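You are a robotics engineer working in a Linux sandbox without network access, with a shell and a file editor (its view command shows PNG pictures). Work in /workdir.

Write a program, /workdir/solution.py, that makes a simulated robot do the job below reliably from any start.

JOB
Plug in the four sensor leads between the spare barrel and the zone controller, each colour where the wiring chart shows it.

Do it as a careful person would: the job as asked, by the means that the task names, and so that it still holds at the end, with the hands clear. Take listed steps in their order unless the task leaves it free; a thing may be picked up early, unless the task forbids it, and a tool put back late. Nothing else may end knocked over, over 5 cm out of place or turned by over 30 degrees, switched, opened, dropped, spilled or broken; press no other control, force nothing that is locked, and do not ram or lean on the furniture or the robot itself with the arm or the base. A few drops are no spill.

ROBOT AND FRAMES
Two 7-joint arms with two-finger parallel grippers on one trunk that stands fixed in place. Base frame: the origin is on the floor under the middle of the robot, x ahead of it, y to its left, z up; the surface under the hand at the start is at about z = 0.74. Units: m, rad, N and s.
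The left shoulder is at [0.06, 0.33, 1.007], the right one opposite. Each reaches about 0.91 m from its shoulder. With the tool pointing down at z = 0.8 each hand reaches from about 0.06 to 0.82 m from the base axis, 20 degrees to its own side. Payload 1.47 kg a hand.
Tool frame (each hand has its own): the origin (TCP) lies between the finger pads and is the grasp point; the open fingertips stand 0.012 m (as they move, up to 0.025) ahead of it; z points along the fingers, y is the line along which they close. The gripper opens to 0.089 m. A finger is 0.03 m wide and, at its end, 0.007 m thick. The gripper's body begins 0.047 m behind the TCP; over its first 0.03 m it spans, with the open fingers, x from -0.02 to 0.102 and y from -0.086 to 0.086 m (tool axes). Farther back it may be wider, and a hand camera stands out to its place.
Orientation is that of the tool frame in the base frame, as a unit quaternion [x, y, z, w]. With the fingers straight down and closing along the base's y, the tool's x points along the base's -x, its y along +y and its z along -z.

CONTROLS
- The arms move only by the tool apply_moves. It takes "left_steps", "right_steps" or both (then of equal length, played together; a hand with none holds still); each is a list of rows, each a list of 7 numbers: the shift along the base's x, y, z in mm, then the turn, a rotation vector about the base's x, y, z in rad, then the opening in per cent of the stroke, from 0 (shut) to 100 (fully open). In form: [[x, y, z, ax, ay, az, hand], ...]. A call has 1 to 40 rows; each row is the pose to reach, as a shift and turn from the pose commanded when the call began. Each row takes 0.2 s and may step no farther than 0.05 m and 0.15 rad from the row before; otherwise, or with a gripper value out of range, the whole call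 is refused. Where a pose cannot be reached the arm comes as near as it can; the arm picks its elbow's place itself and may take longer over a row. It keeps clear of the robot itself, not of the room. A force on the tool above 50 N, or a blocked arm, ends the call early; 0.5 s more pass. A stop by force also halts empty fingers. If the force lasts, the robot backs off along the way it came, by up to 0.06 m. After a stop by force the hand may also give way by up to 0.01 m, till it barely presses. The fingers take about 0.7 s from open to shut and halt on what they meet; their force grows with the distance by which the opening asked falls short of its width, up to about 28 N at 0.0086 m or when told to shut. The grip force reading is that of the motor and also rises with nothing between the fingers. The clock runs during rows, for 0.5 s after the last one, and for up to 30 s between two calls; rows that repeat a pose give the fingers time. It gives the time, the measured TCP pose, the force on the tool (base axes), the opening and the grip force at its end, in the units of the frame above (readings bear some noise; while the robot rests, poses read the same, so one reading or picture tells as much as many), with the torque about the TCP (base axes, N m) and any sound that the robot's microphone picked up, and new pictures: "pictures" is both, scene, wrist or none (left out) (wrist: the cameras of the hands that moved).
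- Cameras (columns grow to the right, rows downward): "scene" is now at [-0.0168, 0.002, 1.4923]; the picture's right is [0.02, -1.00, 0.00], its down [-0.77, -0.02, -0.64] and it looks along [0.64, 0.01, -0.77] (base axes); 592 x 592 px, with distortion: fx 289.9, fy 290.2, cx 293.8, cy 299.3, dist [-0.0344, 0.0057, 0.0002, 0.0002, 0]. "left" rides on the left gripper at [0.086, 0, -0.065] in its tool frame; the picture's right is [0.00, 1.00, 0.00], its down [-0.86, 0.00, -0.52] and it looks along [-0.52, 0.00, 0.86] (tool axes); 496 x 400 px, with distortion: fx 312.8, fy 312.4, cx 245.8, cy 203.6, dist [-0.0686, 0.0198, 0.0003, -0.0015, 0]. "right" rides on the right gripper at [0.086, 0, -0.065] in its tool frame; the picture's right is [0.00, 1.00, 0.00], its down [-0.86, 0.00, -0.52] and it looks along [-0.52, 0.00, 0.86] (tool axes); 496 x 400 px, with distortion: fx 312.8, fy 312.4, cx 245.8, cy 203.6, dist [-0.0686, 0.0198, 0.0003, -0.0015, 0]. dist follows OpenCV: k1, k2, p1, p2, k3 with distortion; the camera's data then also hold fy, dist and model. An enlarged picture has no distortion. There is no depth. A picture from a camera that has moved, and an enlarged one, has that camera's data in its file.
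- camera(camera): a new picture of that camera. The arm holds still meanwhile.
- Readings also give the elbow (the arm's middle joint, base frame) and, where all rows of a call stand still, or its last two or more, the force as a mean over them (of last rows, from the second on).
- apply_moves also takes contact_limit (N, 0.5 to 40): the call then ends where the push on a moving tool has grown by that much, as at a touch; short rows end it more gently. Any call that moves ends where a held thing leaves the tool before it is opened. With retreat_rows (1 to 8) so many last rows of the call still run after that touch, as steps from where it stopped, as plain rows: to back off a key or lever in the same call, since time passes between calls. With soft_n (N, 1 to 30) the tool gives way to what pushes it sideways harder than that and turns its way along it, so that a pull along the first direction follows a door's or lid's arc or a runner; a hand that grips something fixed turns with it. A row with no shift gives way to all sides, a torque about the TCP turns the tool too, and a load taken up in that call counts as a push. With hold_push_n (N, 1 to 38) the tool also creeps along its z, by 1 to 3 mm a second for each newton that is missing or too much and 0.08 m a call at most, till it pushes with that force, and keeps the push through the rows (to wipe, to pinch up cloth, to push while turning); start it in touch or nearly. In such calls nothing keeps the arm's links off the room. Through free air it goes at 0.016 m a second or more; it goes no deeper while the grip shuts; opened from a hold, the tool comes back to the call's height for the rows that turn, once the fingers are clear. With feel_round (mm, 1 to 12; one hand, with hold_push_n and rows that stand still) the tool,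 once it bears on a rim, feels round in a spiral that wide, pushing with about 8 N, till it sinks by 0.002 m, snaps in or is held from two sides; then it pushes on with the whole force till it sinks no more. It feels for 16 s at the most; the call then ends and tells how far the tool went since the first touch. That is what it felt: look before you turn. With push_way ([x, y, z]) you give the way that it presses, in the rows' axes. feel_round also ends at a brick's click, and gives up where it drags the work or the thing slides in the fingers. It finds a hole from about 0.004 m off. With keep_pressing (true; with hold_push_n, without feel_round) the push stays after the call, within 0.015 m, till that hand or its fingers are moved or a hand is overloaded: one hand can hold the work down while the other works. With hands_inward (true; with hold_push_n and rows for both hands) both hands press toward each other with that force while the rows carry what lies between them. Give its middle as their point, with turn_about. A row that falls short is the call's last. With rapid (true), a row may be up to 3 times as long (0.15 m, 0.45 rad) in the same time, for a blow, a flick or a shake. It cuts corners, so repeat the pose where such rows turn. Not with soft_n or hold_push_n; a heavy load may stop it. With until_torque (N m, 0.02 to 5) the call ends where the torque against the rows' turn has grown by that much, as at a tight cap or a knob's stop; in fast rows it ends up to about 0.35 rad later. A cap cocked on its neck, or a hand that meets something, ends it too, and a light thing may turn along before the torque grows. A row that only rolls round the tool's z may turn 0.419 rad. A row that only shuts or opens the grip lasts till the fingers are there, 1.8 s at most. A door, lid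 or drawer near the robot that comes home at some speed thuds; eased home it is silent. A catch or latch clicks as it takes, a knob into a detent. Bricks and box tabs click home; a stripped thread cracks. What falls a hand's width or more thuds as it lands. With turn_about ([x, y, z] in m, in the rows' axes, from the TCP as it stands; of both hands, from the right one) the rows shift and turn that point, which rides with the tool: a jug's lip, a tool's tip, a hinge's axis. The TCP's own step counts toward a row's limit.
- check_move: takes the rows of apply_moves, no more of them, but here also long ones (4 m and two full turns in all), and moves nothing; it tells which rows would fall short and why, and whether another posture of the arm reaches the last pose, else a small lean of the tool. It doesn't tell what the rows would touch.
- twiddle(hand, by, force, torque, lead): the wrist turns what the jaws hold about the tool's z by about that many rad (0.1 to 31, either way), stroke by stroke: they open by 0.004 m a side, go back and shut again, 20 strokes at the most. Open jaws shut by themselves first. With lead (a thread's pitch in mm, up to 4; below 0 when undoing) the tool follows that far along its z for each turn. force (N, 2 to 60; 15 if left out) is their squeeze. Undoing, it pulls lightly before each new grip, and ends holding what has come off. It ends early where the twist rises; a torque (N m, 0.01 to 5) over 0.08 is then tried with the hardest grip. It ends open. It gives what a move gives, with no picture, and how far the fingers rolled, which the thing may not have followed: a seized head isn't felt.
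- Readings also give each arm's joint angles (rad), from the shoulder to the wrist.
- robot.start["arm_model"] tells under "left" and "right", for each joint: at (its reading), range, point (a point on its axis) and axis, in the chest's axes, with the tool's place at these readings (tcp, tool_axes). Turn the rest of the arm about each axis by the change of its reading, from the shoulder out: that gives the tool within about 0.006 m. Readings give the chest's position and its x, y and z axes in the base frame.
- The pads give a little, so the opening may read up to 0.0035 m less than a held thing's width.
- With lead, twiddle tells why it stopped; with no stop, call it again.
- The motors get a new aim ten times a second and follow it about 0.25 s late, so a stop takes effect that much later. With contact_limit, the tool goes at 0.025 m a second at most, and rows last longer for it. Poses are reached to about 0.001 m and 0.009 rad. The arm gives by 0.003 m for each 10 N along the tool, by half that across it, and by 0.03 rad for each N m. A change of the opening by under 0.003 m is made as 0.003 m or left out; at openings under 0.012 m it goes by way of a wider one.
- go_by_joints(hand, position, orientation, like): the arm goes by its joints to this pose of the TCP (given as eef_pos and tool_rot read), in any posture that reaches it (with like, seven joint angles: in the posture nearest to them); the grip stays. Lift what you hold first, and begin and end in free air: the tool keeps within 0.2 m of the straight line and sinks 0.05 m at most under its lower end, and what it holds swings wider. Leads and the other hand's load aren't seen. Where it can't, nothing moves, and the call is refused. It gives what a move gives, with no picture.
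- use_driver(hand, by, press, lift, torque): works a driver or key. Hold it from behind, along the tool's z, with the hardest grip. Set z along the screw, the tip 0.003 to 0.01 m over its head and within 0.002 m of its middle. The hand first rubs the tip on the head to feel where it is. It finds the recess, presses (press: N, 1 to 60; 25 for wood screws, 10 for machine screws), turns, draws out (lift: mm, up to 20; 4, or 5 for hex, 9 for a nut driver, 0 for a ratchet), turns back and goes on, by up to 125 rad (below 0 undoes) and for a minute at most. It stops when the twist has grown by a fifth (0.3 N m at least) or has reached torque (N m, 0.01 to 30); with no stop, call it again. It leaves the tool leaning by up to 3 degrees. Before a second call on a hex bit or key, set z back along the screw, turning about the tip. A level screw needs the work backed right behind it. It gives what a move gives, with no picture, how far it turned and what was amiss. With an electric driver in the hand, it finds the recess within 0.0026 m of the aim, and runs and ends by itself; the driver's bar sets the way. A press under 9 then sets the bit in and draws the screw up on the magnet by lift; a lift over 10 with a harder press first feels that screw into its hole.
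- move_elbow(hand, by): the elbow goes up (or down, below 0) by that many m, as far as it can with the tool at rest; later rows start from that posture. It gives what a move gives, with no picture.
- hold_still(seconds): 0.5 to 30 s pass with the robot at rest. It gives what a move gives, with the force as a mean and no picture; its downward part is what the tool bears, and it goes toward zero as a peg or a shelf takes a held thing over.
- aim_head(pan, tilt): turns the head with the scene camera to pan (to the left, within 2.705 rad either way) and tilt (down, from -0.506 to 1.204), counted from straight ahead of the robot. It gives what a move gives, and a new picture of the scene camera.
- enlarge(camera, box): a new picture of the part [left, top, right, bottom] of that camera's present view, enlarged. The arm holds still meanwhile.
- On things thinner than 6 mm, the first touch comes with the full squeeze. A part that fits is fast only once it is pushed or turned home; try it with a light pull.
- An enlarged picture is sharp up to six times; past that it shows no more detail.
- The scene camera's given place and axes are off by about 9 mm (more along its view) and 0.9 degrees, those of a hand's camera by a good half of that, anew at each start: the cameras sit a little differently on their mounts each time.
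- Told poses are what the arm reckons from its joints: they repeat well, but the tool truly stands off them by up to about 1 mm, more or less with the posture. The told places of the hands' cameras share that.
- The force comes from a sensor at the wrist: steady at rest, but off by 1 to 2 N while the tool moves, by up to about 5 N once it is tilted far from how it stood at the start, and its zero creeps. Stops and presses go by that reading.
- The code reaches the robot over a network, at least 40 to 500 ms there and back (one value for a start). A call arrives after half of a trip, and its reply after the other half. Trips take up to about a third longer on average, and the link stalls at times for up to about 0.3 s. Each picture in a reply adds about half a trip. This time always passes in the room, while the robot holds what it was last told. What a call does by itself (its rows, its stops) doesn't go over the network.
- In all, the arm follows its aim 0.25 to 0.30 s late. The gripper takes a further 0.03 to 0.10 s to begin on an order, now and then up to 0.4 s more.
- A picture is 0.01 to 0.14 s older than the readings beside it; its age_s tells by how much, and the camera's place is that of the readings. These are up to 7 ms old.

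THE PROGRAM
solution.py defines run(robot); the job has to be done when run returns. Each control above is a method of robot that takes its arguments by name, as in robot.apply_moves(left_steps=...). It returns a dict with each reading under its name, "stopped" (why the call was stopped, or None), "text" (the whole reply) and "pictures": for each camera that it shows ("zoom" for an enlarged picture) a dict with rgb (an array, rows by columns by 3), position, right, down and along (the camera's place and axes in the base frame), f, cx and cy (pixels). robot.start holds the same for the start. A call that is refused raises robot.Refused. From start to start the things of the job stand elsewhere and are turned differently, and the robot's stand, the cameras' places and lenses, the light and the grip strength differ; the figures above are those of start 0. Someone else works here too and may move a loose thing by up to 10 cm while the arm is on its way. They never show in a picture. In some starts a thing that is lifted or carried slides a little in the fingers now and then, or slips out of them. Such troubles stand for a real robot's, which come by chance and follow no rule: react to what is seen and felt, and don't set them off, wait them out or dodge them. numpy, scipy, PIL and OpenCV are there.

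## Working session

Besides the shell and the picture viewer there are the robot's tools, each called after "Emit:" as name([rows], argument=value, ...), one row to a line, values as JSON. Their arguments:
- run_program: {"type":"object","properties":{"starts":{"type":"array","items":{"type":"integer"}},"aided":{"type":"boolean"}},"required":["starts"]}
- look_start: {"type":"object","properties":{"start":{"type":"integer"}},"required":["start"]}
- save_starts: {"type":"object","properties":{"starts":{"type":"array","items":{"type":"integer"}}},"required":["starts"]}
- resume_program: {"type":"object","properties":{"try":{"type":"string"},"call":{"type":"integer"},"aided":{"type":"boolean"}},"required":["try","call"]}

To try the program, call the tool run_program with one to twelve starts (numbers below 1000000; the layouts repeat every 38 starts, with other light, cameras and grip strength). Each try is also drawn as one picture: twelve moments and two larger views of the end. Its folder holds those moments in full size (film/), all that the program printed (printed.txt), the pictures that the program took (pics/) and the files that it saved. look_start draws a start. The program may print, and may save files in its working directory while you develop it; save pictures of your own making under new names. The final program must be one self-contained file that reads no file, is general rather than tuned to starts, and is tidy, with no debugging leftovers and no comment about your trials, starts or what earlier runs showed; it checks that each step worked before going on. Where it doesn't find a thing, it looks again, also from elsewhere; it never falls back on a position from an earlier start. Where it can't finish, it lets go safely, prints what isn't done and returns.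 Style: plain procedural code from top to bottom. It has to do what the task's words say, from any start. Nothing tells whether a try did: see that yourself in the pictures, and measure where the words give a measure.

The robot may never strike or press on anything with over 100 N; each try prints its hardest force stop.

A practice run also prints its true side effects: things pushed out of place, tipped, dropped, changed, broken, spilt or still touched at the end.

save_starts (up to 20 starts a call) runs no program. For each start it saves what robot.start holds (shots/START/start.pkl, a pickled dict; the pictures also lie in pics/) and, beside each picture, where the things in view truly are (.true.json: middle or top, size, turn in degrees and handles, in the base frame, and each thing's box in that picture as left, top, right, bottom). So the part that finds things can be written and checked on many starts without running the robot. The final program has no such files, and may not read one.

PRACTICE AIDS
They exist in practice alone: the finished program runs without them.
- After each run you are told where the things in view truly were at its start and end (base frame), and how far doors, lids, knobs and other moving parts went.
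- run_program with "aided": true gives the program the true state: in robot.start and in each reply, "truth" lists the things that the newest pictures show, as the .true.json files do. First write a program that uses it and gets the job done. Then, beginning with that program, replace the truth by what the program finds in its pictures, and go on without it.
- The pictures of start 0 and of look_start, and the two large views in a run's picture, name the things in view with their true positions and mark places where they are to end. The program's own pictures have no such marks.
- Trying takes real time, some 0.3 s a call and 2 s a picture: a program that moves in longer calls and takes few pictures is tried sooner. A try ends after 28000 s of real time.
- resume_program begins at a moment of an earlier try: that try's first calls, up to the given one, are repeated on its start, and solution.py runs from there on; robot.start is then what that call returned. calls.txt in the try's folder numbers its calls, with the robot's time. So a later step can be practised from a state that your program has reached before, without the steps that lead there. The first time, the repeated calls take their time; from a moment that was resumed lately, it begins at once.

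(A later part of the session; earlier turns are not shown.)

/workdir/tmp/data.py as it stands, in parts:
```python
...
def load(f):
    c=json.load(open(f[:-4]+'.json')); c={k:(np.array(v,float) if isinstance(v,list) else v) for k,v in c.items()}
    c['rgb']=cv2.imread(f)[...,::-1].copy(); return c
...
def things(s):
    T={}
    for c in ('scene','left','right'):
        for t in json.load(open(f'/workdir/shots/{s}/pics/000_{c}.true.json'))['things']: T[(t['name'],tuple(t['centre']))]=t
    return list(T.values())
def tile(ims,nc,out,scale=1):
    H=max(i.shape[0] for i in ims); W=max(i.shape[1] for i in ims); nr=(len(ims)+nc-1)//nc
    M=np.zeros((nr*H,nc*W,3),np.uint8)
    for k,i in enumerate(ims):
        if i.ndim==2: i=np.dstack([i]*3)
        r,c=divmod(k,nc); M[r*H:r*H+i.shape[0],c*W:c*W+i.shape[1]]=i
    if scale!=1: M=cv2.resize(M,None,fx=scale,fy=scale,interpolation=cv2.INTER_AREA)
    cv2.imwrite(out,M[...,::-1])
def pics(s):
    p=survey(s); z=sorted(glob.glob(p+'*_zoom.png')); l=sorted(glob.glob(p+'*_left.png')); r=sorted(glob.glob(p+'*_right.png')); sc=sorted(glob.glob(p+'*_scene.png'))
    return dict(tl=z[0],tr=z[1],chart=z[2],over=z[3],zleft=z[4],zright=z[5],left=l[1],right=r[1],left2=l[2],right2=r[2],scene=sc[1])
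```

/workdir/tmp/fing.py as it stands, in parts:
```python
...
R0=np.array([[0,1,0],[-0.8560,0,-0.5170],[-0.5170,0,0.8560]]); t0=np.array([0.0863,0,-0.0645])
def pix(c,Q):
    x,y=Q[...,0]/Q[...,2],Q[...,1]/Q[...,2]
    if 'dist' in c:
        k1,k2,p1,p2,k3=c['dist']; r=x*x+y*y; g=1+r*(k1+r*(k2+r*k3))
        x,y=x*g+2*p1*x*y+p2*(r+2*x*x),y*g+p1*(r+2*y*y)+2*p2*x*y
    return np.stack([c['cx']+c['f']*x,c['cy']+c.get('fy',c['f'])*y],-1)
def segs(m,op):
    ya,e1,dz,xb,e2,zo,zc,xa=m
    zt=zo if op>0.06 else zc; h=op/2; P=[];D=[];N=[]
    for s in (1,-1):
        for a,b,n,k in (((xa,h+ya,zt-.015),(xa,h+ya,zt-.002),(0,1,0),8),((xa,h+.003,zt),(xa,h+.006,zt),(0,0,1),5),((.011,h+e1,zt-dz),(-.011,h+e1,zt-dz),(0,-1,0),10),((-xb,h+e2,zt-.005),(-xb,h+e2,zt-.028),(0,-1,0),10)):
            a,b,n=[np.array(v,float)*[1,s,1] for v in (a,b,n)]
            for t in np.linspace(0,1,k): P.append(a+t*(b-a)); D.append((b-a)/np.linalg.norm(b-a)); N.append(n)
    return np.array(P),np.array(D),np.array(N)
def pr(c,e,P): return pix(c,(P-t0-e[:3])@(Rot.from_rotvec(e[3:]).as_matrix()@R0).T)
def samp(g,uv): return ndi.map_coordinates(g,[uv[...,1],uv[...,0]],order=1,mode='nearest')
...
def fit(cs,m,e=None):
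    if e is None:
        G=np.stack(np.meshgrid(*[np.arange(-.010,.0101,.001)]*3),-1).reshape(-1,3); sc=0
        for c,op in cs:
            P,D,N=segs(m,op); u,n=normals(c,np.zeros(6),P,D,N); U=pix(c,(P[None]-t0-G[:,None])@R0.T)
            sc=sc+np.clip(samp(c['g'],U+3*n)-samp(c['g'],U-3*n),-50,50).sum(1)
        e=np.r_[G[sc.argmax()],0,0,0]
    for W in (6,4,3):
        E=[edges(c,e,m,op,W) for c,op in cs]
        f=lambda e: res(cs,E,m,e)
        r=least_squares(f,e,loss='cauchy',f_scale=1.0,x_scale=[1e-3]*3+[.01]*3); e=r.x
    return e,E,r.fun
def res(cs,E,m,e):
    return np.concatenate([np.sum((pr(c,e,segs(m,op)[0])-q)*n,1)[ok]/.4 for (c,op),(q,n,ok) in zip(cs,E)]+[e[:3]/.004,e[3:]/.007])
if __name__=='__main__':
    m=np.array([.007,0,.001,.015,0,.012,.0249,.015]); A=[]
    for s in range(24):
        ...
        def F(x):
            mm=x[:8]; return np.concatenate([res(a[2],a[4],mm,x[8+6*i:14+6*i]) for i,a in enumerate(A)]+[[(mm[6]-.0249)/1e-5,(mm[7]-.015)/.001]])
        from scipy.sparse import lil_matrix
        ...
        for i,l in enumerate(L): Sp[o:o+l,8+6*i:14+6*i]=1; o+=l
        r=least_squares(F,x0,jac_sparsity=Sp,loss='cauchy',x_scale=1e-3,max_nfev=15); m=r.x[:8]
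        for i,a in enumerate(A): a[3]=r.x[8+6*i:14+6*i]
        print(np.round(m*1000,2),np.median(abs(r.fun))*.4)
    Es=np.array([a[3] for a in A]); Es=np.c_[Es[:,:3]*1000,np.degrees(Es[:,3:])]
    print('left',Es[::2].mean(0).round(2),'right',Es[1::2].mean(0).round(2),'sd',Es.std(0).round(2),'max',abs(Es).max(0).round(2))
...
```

View /workdir/tmp/a.png

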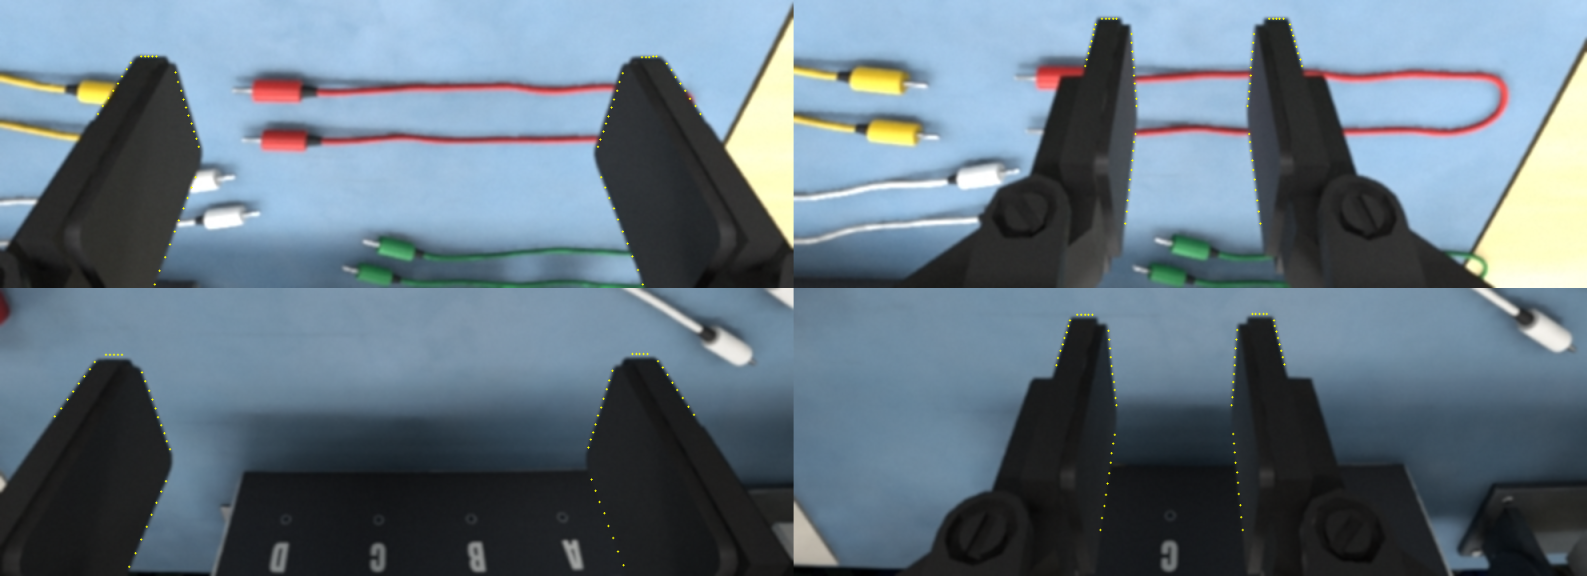

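```bash
cd /workdir/tmp; python3 - <<'E'
s=open('fing.py').read()
s=s.replace("ya,e1,dz,xb,e2,zo,zc,xa=m","ya,e1,dz,xb,e2,zo,zs,xa=m; zc=.0249")
s=s.replace("(0,0,1),5),","(0,0,1),10),((xa,h+.0085,zt-zs),(xa,h+.0105,zt-zs),(0,0,1),6*(op<.06)),")
s=s.replace("np.arange(-.010,.0101,.001)","np.arange(-.014,.0141,.001)")
s=s.replace("e=np.r_[G[sc.argmax()],0,0,0]","e=np.r_[G[sc.argmax()],0,0,0,0]")
s=s.replace("np.zeros(6)","np.zeros(7)").replace("from_rotvec(e[3:])","from_rotvec(e[3:6])")
s=s.replace("for W in (6,4,3):","for W in (6,4,3,2):").replace("f_scale=1.0,x_scale=[1e-3]*3+[.01]*3","f_scale=W*W/4,x_scale=[1e-3]*3+[.01]*3+[1e-3]")
s=s.replace("np.sum((pr(c,e,segs(m,op)[0])-q)*n,1)[ok]/.4","(np.sum((pr(c,e,segs(m,op)[0])-q)*n,1)[ok]-e[6]*100)/.4").replace("[e[:3]/.004,e[3:]/.007]","[e[:3]/.01,e[3:6]/.007,e[6:]/.005]")
s=s.replace("m=np.array([.007,0,.001,.015,0,.012,.0249,.015])","m=np.array([.007,0,.001,.015,0,.012,.018,.015])")
s=s.replace("8+6*i:14+6*i","8+7*i:15+7*i").replace("[(mm[6]-.0249)/1e-5,(mm[7]-.015)/.001]","[0,(mm[7]-.015)/.001]").replace("np.degrees(Es[:,3:])]","np.degrees(Es[:,3:6]),Es[:,6]*100]")
s=s.replace("print(np.round(m*1000,2),np.median(abs(r.fun))*.4)","print(np.round(m*1000,2).tolist(),np.median(abs(r.fun))*.4)").replace("max_nfev=15","max_nfev=25")
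s+='''
    print([round(float(np.mean(abs(res(a[2],a[4],m,a[3]))>1.5)),2) for a in A])
'''
open('fing.py','w').write(s)
E
time python3 fing.py
```

```text
[7.07, 0.12, -0.29, 15.34, 0.2, 12.05, 17.61, 14.93] 0.1336668442714406
[7.11, 0.3, -1.08, 15.45, 0.25, 12.02, 17.49, 14.92] 0.11527334481673249
[7.11, 0.31, -1.13, 15.49, 0.26, 12.02, 17.44, 14.93] 0.10362111525619928
left [-0.74  0.25 -2.13 -0.59 -0.1   0.02 -0.22] right [-1.29  0.56  0.59 -0.61  0.07 -0.02 -0.18] sd [4.   2.99 5.57 0.49 0.31 0.28 0.1 ] max [10.01  7.74  9.67  2.08  0.64  0.71  0.4 ]
[0.08, 0.08, 0.05, 0.0, 0.08, 0.04, 0.1, 0.01, 0.08, 0.09, 0.01, 0.08, 0.09, 0.06, 0.02, 0.05, 0.08, 0.08, 0.01, 0.01, 0.01, 0.09, 0.04, 0.08, 0.19, 0.01, 0.02, 0.04, 0.08, 0.05, 0.07, 0.08, 0.01, 0.13, 0.09, 0.01, 0.06, 0.01, 0.09, 0.11, 0.08, 0.0, 0.03, 0.01, 0.08, 0.01, 0.01, 0.01]
real	2m2.590s
user	1m59.452s
sys	0m1.847s
```

View /workdir/tmp/a.png

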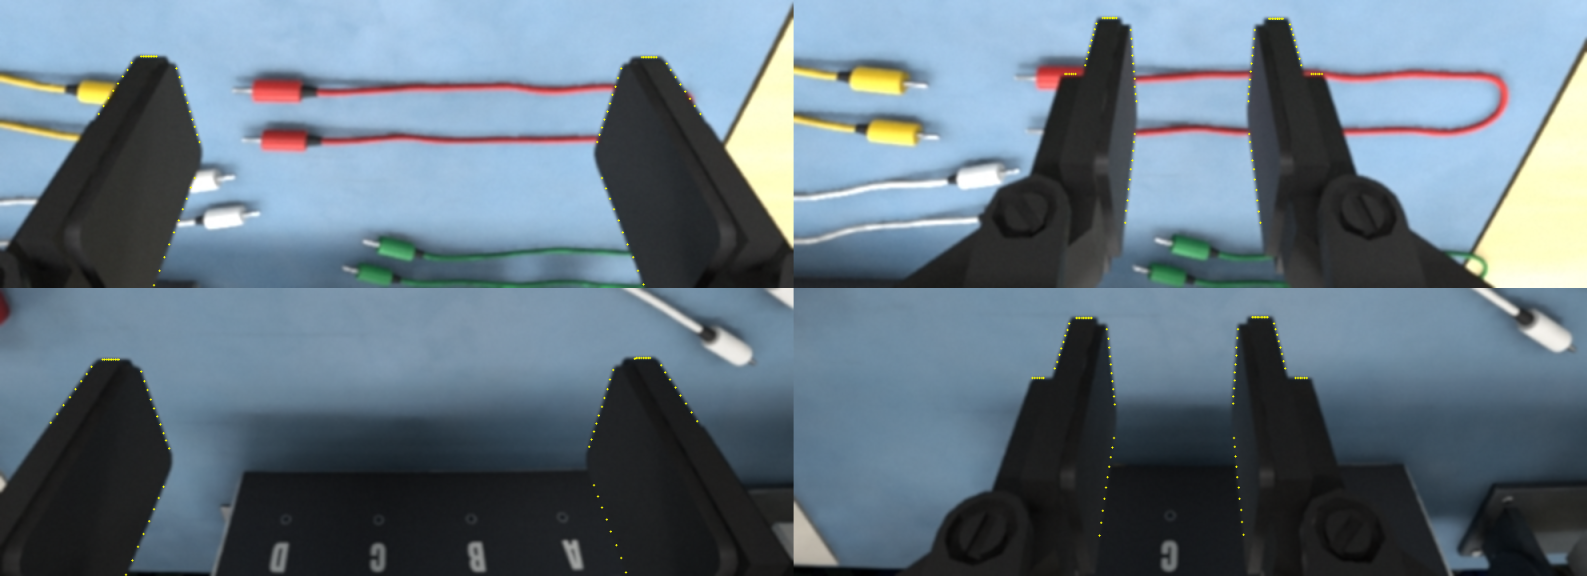

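```bash
cd /workdir/tmp; cat > col.py <<'E'
from fing import *
def proj(c,P): return pix(c,(P-c['position'])@np.array([c['right'],c['down'],c['along']]).T)
def rect(c,z=.7465,x=(.14,.74),y=(-.5,.5),res=.001):
    X,Y=np.meshgrid(np.arange(x[1],x[0],-res),np.arange(y[1],y[0],-res),indexing='ij')
    u=proj(c,np.stack([X,Y,X*0+z],-1)).astype(np.float32); H,W=c['rgb'].shape[:2]
    return cv2.remap(c['rgb'],u[...,0],u[...,1],cv2.INTER_LINEAR),(u[...,0]>1)&(u[...,0]<W-2)&(u[...,1]>1)&(u[...,1]<H-2)
if __name__=='__main__':
    ims=[]; feats=[]
    for s in range(24):
        p=pics(s); a,va=rect(load(p['tl'])); b,vb=rect(load(p['tr'])); im=np.where(vb[...,None]&(np.arange(1000)>500)[None,:,None],b,a)
        if s in (6,15,17,23): ims.append(im)
        f=im[va|vb].astype(float)+2; l=np.log(f); t=(l[:,2]-l[:,0]>.15)&(l[:,2]>l[:,1]-.03); T=np.median(f[t],0)
        L=np.log(im+2.)-np.log(T); out=[]
        for name in ('red','yellow','green','white'):
            best=[]
            for th in things(s):
                if th['name']==name+' sensor plug':
                    r,c=int((.74-th['centre'][0])*1000),int((.5-th['centre'][1])*1000); W=cv2.blur(L[r-22:r+22,c-22:c+22],(7,7))
                    sc={'red':W[...,0]-W[...,1],'yellow':W[...,1]-W[...,2]+W[...,0]-W[...,2],'green':W[...,1]-W[...,0]+W[...,1]-W[...,2],'white':W[...,0]}[name]
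                    best.append(W.reshape(-1,3)[sc.argmax()])
            v=best[-1]; out.append(f'{name[0]} {v[0]-v[1]:5.2f} {v[1]-v[2]:5.2f} {v.max():5.2f} |')
        if s%2==0: print(s,T,*out)
    tile(ims,2,'a.png',.8)
E
python3 col.py
```

```text
0 [107. 134. 154.] r  1.45  0.19  0.35 | y  0.41  1.45  0.57 | g -0.82  0.69 -0.36 | w  0.22  0.17  0.74 |
2 [113. 152. 183.] r  1.42  0.19  0.45 | y  0.40  1.45  0.72 | g -0.81  0.64 -0.14 | w  0.29  0.18  0.81 |
4 [114. 136. 158.] r  1.41  0.20  0.39 | y  0.39  1.56  0.65 | g -0.87  0.70 -0.54 | w  0.19  0.16  0.77 |
6 [124. 143. 156.] r  1.47  0.22  0.42 | y  0.40  1.52  0.51 | g -0.77  0.67 -0.47 | w  0.16  0.13  0.73 |
8 [129. 159. 183.] r  1.34  0.18  0.31 | y  0.36  1.44  0.59 | g -0.86  0.68 -0.20 | w  0.21  0.14  0.69 |
10 [130. 160. 179.] r  1.41  0.19  0.21 | y  0.38  1.41  0.43 | g -0.87  0.69 -0.29 | w  0.20  0.17  0.49 |
12 [135. 159. 176.] r  1.46  0.23  0.35 | y  0.39  1.50  0.53 | g -0.85  0.70 -0.30 | w  0.17  0.14  0.64 |
14 [121. 152. 176.] r  1.41  0.20  0.51 | y  0.41  1.42  0.61 | g -0.70  0.67 -0.15 | w  0.22  0.17  0.55 |
16 [131. 164. 179.] r  1.38  0.21  0.32 | y  0.39  1.53  0.49 | g -0.82  0.68 -0.26 | w  0.22  0.17  0.40 |
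18 [145. 177. 199.] r  1.42  0.20  0.30 | y  0.32  1.35  0.49 | g -0.81  0.67 -0.29 | w  0.20  0.12  0.57 |
20 [123. 146. 161.] r  1.41  0.19  0.33 | y  0.36  1.36  0.67 | g -0.80  0.69 -0.20 | w  0.17  0.13  0.74 |
22 [126. 147. 163.] r  1.44  0.22  0.27 | y  0.37  1.42  0.64 | g -0.84  0.71 -0.27 | w  0.15  0.11  0.71 |
```

View /workdir/tmp/a.png

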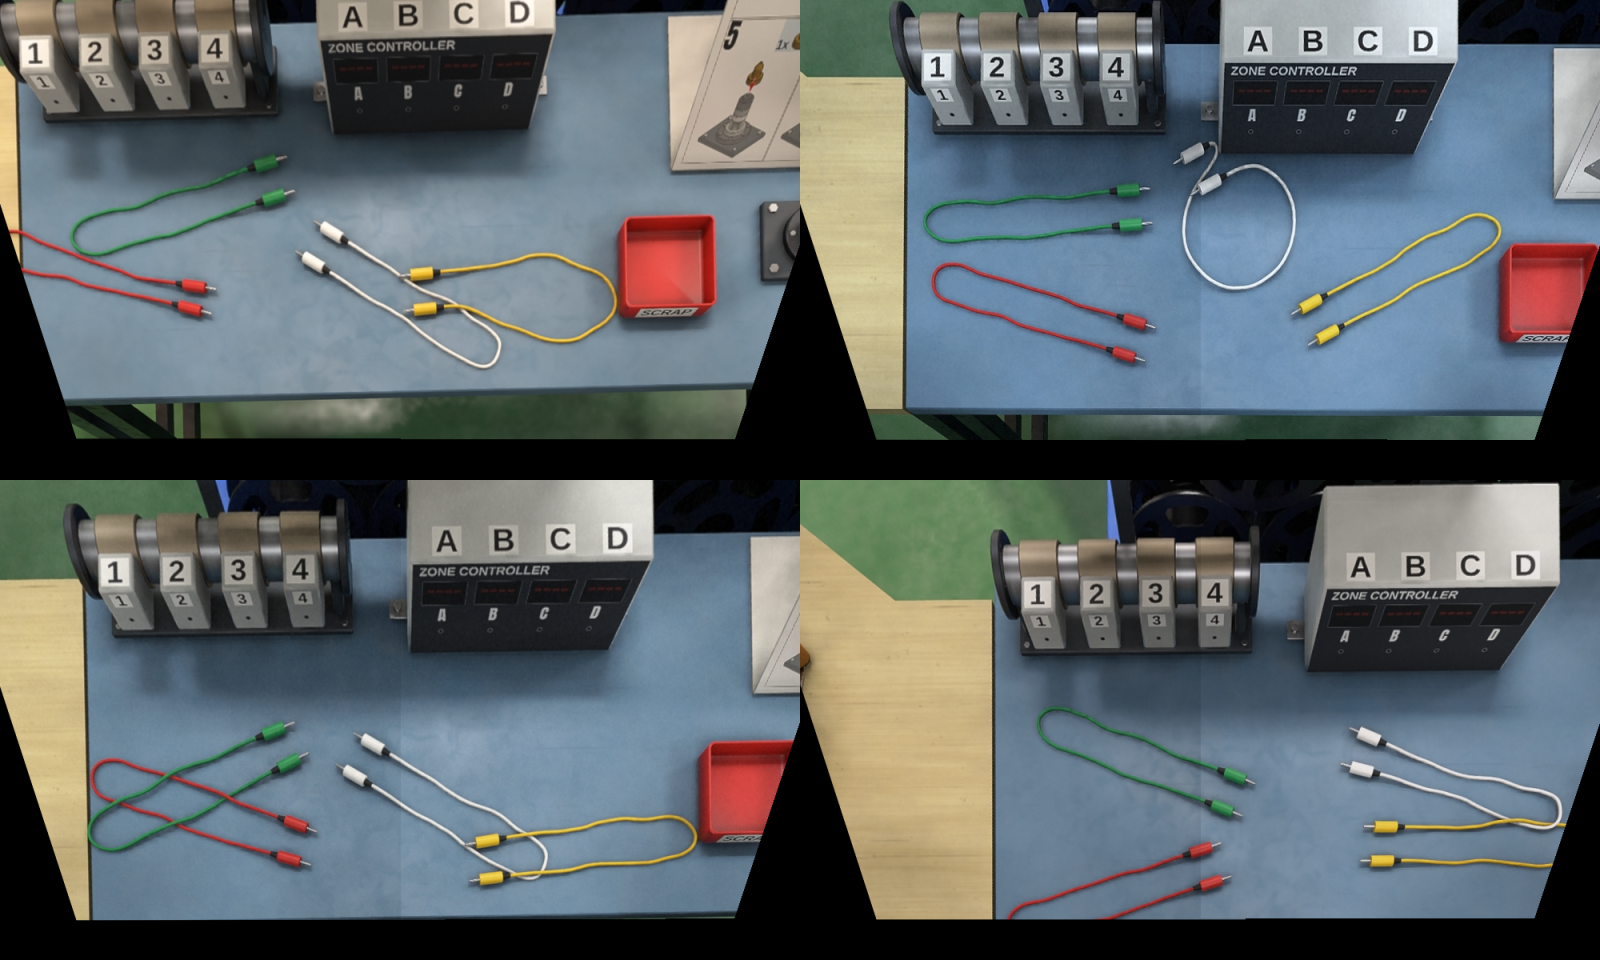

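```bash
cd /workdir/tmp
cat > geo.py <<'E'
from col import *
m,EF=pickle.load(open('fing.pkl','rb'))
def fixed(c,e):
    Rc=np.array([c['right'],c['down'],c['along']]); Rt=Rc.T@R0; p=c['position']-Rt@t0
    R=Rot.from_rotvec(e[3:6]).as_matrix()@R0@Rt.T; c=dict(c); c['position']=p+Rt@(t0+e[:3]); c['right'],c['down'],c['along']=R; return c
def ray(c,u,v):
    d=c['along']+c['right']*(u-c['cx'])/c['f']+c['down']*(v-c['cy'])/c['f']; return c['position'],d/np.linalg.norm(d)
def pl(r,ax,val): o,d=r; return o+d*(val-o[ax])/d[ax]
def tri(rs):
    A=sum(np.eye(3)-np.outer(d,d) for o,d in rs); b=sum((np.eye(3)-np.outer(d,d))@o for o,d in rs); return np.linalg.solve(A,b)
if __name__=='__main__':
    np.set_printoptions(precision=4,suppress=True)
    P='../runs/004_start0/pics/'
    r=fixed(load(P+'009_zoom.png'),EF[0,'right']); l=fixed(load(P+'007_zoom.png'),EF[0,'left'])
    b=pl(ray(r,209,143),2,.74); print('ctrl foot',b,pl(ray(r,437,143),2,.74))
    for u,v in((209,203),(371,203)): print('hole',pl(ray(r,u,v),0,.660))
    print('barrel hole',pl(ray(l,245,266),2,.778),'plate',pl(ray(l,245,187),2,.74))
    # scene camera from true plugs and controller holes
    z5=load(P+'005_zoom.png'); z4=load(P+'004_zoom.png'); z3=load(P+'003_zoom.png'); z2=load(P+'002_zoom.png')
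    obs=[(z5,(187,344),(.469,.076+.001,.7465)),(z5,(180,427),(.425,.077+.001,.7465)),(z5,(430,342),(.472,-.03-.001,.7465)),(z5,(421,425),(.428,-.025-.001,.7465)),(z5,(312,195),(.555,.025,.7465)),(z5,(333,266),(.512,.014,.7465)),(z5,(101,68),(.635,.132,.7465)),(z5,(61,127),(.595,.149,.7465)),(z4,(238,383),(.660,-.1177,.778))]
    def fx(c,e):
        R=np.array([c['right'],c['down'],c['along']]); c=dict(c); c['position']=c['position']+e[:3]; c['right'],c['down'],c['along']=Rot.from_rotvec(e[3:]).as_matrix()@R; return c
    o=least_squares(lambda e:np.r_[np.concatenate([proj(fx(c,e),np.array(X))-u for c,u,X in obs])/2,e[:3]/.009,e[3:]/.012],np.zeros(6),x_scale=.01); e=o.x; print(e,o.fun[:18].round(1))
    z3,z4,z2=fx(z3,e),fx(z4,e),fx(z2,e)
    print('ctrl'); 
    for u,v in((136,382),(238,383),(342,385),(445,386),(80,265),(550,270),(70,421),(497,426),(137,352),(98,297),(187,335)): print(pl(ray(z4,u,v),0,.660))
    zt=pl(ray(z4,80,265),0,.66)[2]
    for u,v in((73,133),(517,137),(118,217),(175,254)): print(' top',pl(ray(z4,u,v),2,zt))
    print('barrel'); xb=pl(ray(l,245,266),2,.778)[0]
    for u,v in((132,345),(249,346),(366,348),(483,349),(207,289),(285,289),(219,364),(288,364),(241,312)): print(pl(ray(z3,u,v),0,xb))
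    zt=pl(ray(z3,207,289),0,xb)[2]
    for u,v in((218,248),(290,248),(241,270)): print(' top',pl(ray(z3,u,v),2,zt))
    for u,v in((82,384),(575,389)): print(' plate',pl(ray(z3,u,v),2,.74))
    for u,v in((70,181),(567,186),(150,198)): print(' flange',pl(ray(z3,u,v),0,xb+.06))
    for x in (.84,.87,.90):
        print([pl(ray(z2,u,v),0,x) for u,v in((47,160),(533,160),(100,428),(477,431))])
E
python3 geo.py
```

```text
ctrl foot [ 0.66   -0.1197  0.74  ] [ 0.66   -0.0234  0.74  ]
hole [ 0.66   -0.1173  0.7747]
hole [ 0.66   -0.059   0.7747]
barrel hole [0.6897 0.227  0.778 ] plate [0.6869 0.2267 0.74  ]
[ 0.0104  0.0116 -0.0176 -0.0116  0.0088 -0.0032] [ 1.8 -0.5  1.1  0.2 -0.8 -0.2 -0.9  0.5 -1.6 -0.1 -1.3  0.9  0.9 -0.2
  0.3  0.1  0.5 -0.7]
ctrl
[ 0.66   -0.0599  0.7765]
[ 0.66   -0.1172  0.7768]
[ 0.66   -0.1756  0.7763]
[ 0.66   -0.2331  0.7766]
[ 0.66   -0.0246  0.8648]
[ 0.66   -0.2695  0.8651]
[ 0.66  -0.024  0.743]
[ 0.66   -0.2696  0.7438]
[ 0.66   -0.0588  0.8005]
[ 0.66   -0.0352  0.8419]
[ 0.66   -0.0852  0.8142]
 top [ 0.7701 -0.0225  0.8648]
 top [ 0.7704 -0.2727  0.8648]
 top [ 0.6984 -0.0457  0.8648]
 top [ 0.6694 -0.0748  0.8648]
barrel
[0.6897 0.3029 0.7696]
[0.6897 0.2342 0.77  ]
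[0.6897 0.1658 0.7696]
[0.6897 0.0976 0.77  ]
[0.6897 0.2508 0.8151]
[0.6897 0.2066 0.8158]
[0.6897 0.2544 0.7546]
[0.6897 0.2134 0.7554]
[0.6897 0.2344 0.7974]
 top [0.7239 0.2503 0.8151]
 top [0.7247 0.2087 0.8151]
 top [0.7057 0.2341 0.8151]
 plate [0.6858 0.3383 0.74  ]
 plate [0.6871 0.0445 0.74  ]
 flange [0.7497 0.3355 0.842 ]
 flange [0.7497 0.0496 0.8422]
 flange [0.7497 0.2917 0.83  ]
[array([0.84  , 0.2582, 1.1517]), array([ 0.84  , -0.2   ,  1.1524]), array([0.84  , 0.2599, 0.8423]), array([ 0.84  , -0.2002,  0.843 ])]
[array([0.87  , 0.2669, 1.1403]), array([ 0.87  , -0.2075,  1.1409]), array([0.87  , 0.2686, 0.8199]), array([ 0.87  , -0.2078,  0.8206])]
[array([0.9   , 0.2755, 1.1288]), array([ 0.9   , -0.2151,  1.1295]), array([0.9   , 0.2774, 0.7975]), array([ 0.9   , -0.2154,  0.7982])]
```

```bash
cd /workdir; ls; ls tmp; cat tmp/lib0.py; cat solution.py | head -150
```

```text
pics
runs
shots
solution.py
start0
tmp
a.png
b.png
col.py
data.py
fing.pkl
fing.py
geo.py
kin.py
lib0.py
m0.png
m12.png
m24.png
m36.png
mont.py
stats.py
tile.py
tri.py
import numpy as np, cv2, time, pickle
from scipy.spatial.transform import Rotation as Rot
DOWN=Rot.from_quat([0,1,0,0])
def Y(deg,pitch=0,roll=0): return Rot.from_euler('z',np.radians(deg))*Rot.from_euler('y',np.radians(pitch))*Rot.from_euler('x',np.radians(roll))*DOWN
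S={}; G={'left':100,'right':100}
def pose(h): return np.array(S[h+'_eef_pos']),Rot.from_quat(S[h+'_tool_rot'])
def rows_to(h,p1,R1,g,step=0.035,n=None):
    p0,R0=pose(h)
    if R1 is None: R1=R0
    d=np.array(p1)-np.array(p0); rv=(R1*R0.inv()).as_rotvec()
    n=n or int(max(np.linalg.norm(d)/step,np.linalg.norm(rv)/0.12,0))+1
    return [[*(d*1000*(i+1)/n),*(rv*(i+1)/n),g] for i in range(n)]
def show(h,tag=''):
    print(tag,'t',S['time'],h,S[h+'_eef_pos'],np.round((pose(h)[1]*DOWN.inv()).as_euler('ZYX',degrees=True),1),'F',S[h+'_contact_force'],'T',S[h+'_ft_torque'],'o',S[h+'_opening'],S[h+'_gripper_force'],(S["stopped"] or "")[:60])
def call(robot,h,rows,tag='',**k):
    r=robot.apply_moves(**{h+'_steps':rows},**k); S.update(r); show(h,tag)
    extra=[l for l in r['text'].split('\n') if not l.startswith(('left','right','time','chest','head'))]
    if extra and not r["stopped"]: print("   ",extra)
    return r
def go(robot,h,p,R=None,g=None,step=0.035,tag='',hold=0,**k):
    if g is not None: G[h]=g
    rows=rows_to(h,p,R,G[h],step); rows+= [rows[-1]]*hold
    return call(robot,h,rows,tag,**k)
def grip(robot,h,g,n=1,**k):
    G[h]=g; return call(robot,h,[[0,0,0,0,0,0,g]]*n,'grip',**k)
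def truth(r,name=''):
    for t in r.get('truth',[]) if isinstance(r.get('truth'),list) else r.get('truth',{}).get('things',[]):
        if 'plug' in t['name'] and name in t['name']: print('     ',t['name'],t['centre'],t.get('yaw'),t.get('tilt'),t.get('foot_top_z'))
def both(robot,pl,Rl,pr,Rr,**k):
    a=rows_to('left',pl,Rl,G['left']); b=rows_to('right',pr,Rr,G['right']); n=max(len(a),len(b))
    a=rows_to('left',pl,Rl,G['left'],n=n); b=rows_to('right',pr,Rr,G['right'],n=n)
    r=robot.apply_moves(left_steps=a+[a[-1]],right_steps=b+[b[-1]],**k); S.update(r); return r
def proj(c,P):
    d=np.atleast_2d(P)-c['position']; z=d@c['along']
    return np.stack([c['cx']+c['f']*(d@c['right'])/z,c['cy']+c['f']*(d@c['down'])/z],-1)
def zoom(robot,c,P,half,cam='scene'):
    u,v=proj(c,P)[0]; w=half*c['f']/((np.array(P)-c['position'])@c['along'])
    return robot.enlarge(camera=cam,box=[int(u-w),int(v-w),int(u+w),int(v+w)])
import numpy as np, cv2, time, pickle
from scipy.spatial.transform import Rotation as Rot
DOWN=Rot.from_quat([0,1,0,0])
def Y(deg,pitch=0,roll=0): return Rot.from_euler('z',np.radians(deg))*Rot.from_euler('y',np.radians(pitch))*Rot.from_euler('x',np.radians(roll))*DOWN
S={}; G={'left':100,'right':100}
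def pose(h): return np.array(S[h+'_eef_pos']),Rot.from_quat(S[h+'_tool_rot'])
def rows_to(h,p1,R1,g,step=0.035,n=None):
    p0,R0=pose(h)
    if R1 is None: R1=R0
    d=np.array(p1)-np.array(p0); rv=(R1*R0.inv()).as_rotvec()
    n=n or int(max(np.linalg.norm(d)/step,np.linalg.norm(rv)/0.12,0))+1
    return [[*(d*1000*(i+1)/n),*(rv*(i+1)/n),g] for i in range(n)]
def show(h,tag=''):
    print(tag,'t',S['time'],h,S[h+'_eef_pos'],np.round((pose(h)[1]*DOWN.inv()).as_euler('ZYX',degrees=True),1),'F',S[h+'_contact_force'],'T',S[h+'_ft_torque'],'o',S[h+'_opening'],S[h+'_gripper_force'],(S["stopped"] or "")[:60])
def call(robot,h,rows,tag='',**k):
    r=robot.apply_moves(**{h+'_steps':rows},**k); S.update(r); show(h,tag)
    extra=[l for l in r['text'].split('\n') if not l.startswith(('left','right','time','chest','head'))]
    if extra and not r["stopped"]: print("   ",extra)
    return r
def go(robot,h,p,R=None,g=None,step=0.035,tag='',hold=0,**k):
    if g is not None: G[h]=g
    rows=rows_to(h,p,R,G[h],step); rows+= [rows[-1]]*hold
    return call(robot,h,rows,tag,**k)
def grip(robot,h,g,n=1,**k):
    G[h]=g; return call(robot,h,[[0,0,0,0,0,0,g]]*n,'grip',**k)
def truth(r,name=''):
    for t in r.get('truth',[]) if isinstance(r.get('truth'),list) else r.get('truth',{}).get('things',[]):
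        if 'plug' in t['name'] and name in t['name']: print('     ',t['name'],t['centre'],t.get('yaw'),t.get('tilt'),t.get('foot_top_z'))
def both(robot,pl,Rl,pr,Rr,**k):
    a=rows_to('left',pl,Rl,G['left']); b=rows_to('right',pr,Rr,G['right']); n=max(len(a),len(b))
    a=rows_to('left',pl,Rl,G['left'],n=n); b=rows_to('right',pr,Rr,G['right'],n=n)
    r=robot.apply_moves(left_steps=a+[a[-1]],right_steps=b+[b[-1]],**k); S.update(r); return r
def proj(c,P):
    d=np.atleast_2d(P)-c['position']; z=d@c['along']
    return np.stack([c['cx']+c['f']*(d@c['right'])/z,c['cy']+c['f']*(d@c['down'])/z],-1)
def zoom(robot,c,P,half,cam='scene'):
    u,v=proj(c,P)[0]; w=half*c['f']/((np.array(P)-c['position'])@c['along'])
    return robot.enlarge(camera=cam,box=[int(u-w),int(v-w),int(u+w),int(v+w)])
def run(robot):
    S.update(robot.start)
    both(robot,[0.30,0.46,1.05],Y(0),[0.30,-0.46,1.05],Y(0))
    r=robot.aim_head(pan=0,tilt=0.95); c=r['pictures']['scene']
    zoom(robot,c,[0.47,0.21,0.74],0.28)
    zoom(robot,c,[0.47,-0.23,0.74],0.28)
    zoom(robot,c,[0.78,0.0,0.97],0.36)
    zoom(robot,c,[0.63,0.0,0.78],0.42)
    both(robot,[0.29,0.15,0.90],Y(0),[0.29,-0.17,0.90],Y(0),pictures='wrist')
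    for h in ('left','right'): robot.enlarge(camera=h,box=[50,150,446,400])
    G['left']=G['right']=30
    both(robot,[0.31,0.15,0.89],Y(0),[0.31,-0.17,0.89],Y(0),pictures='wrist')
```

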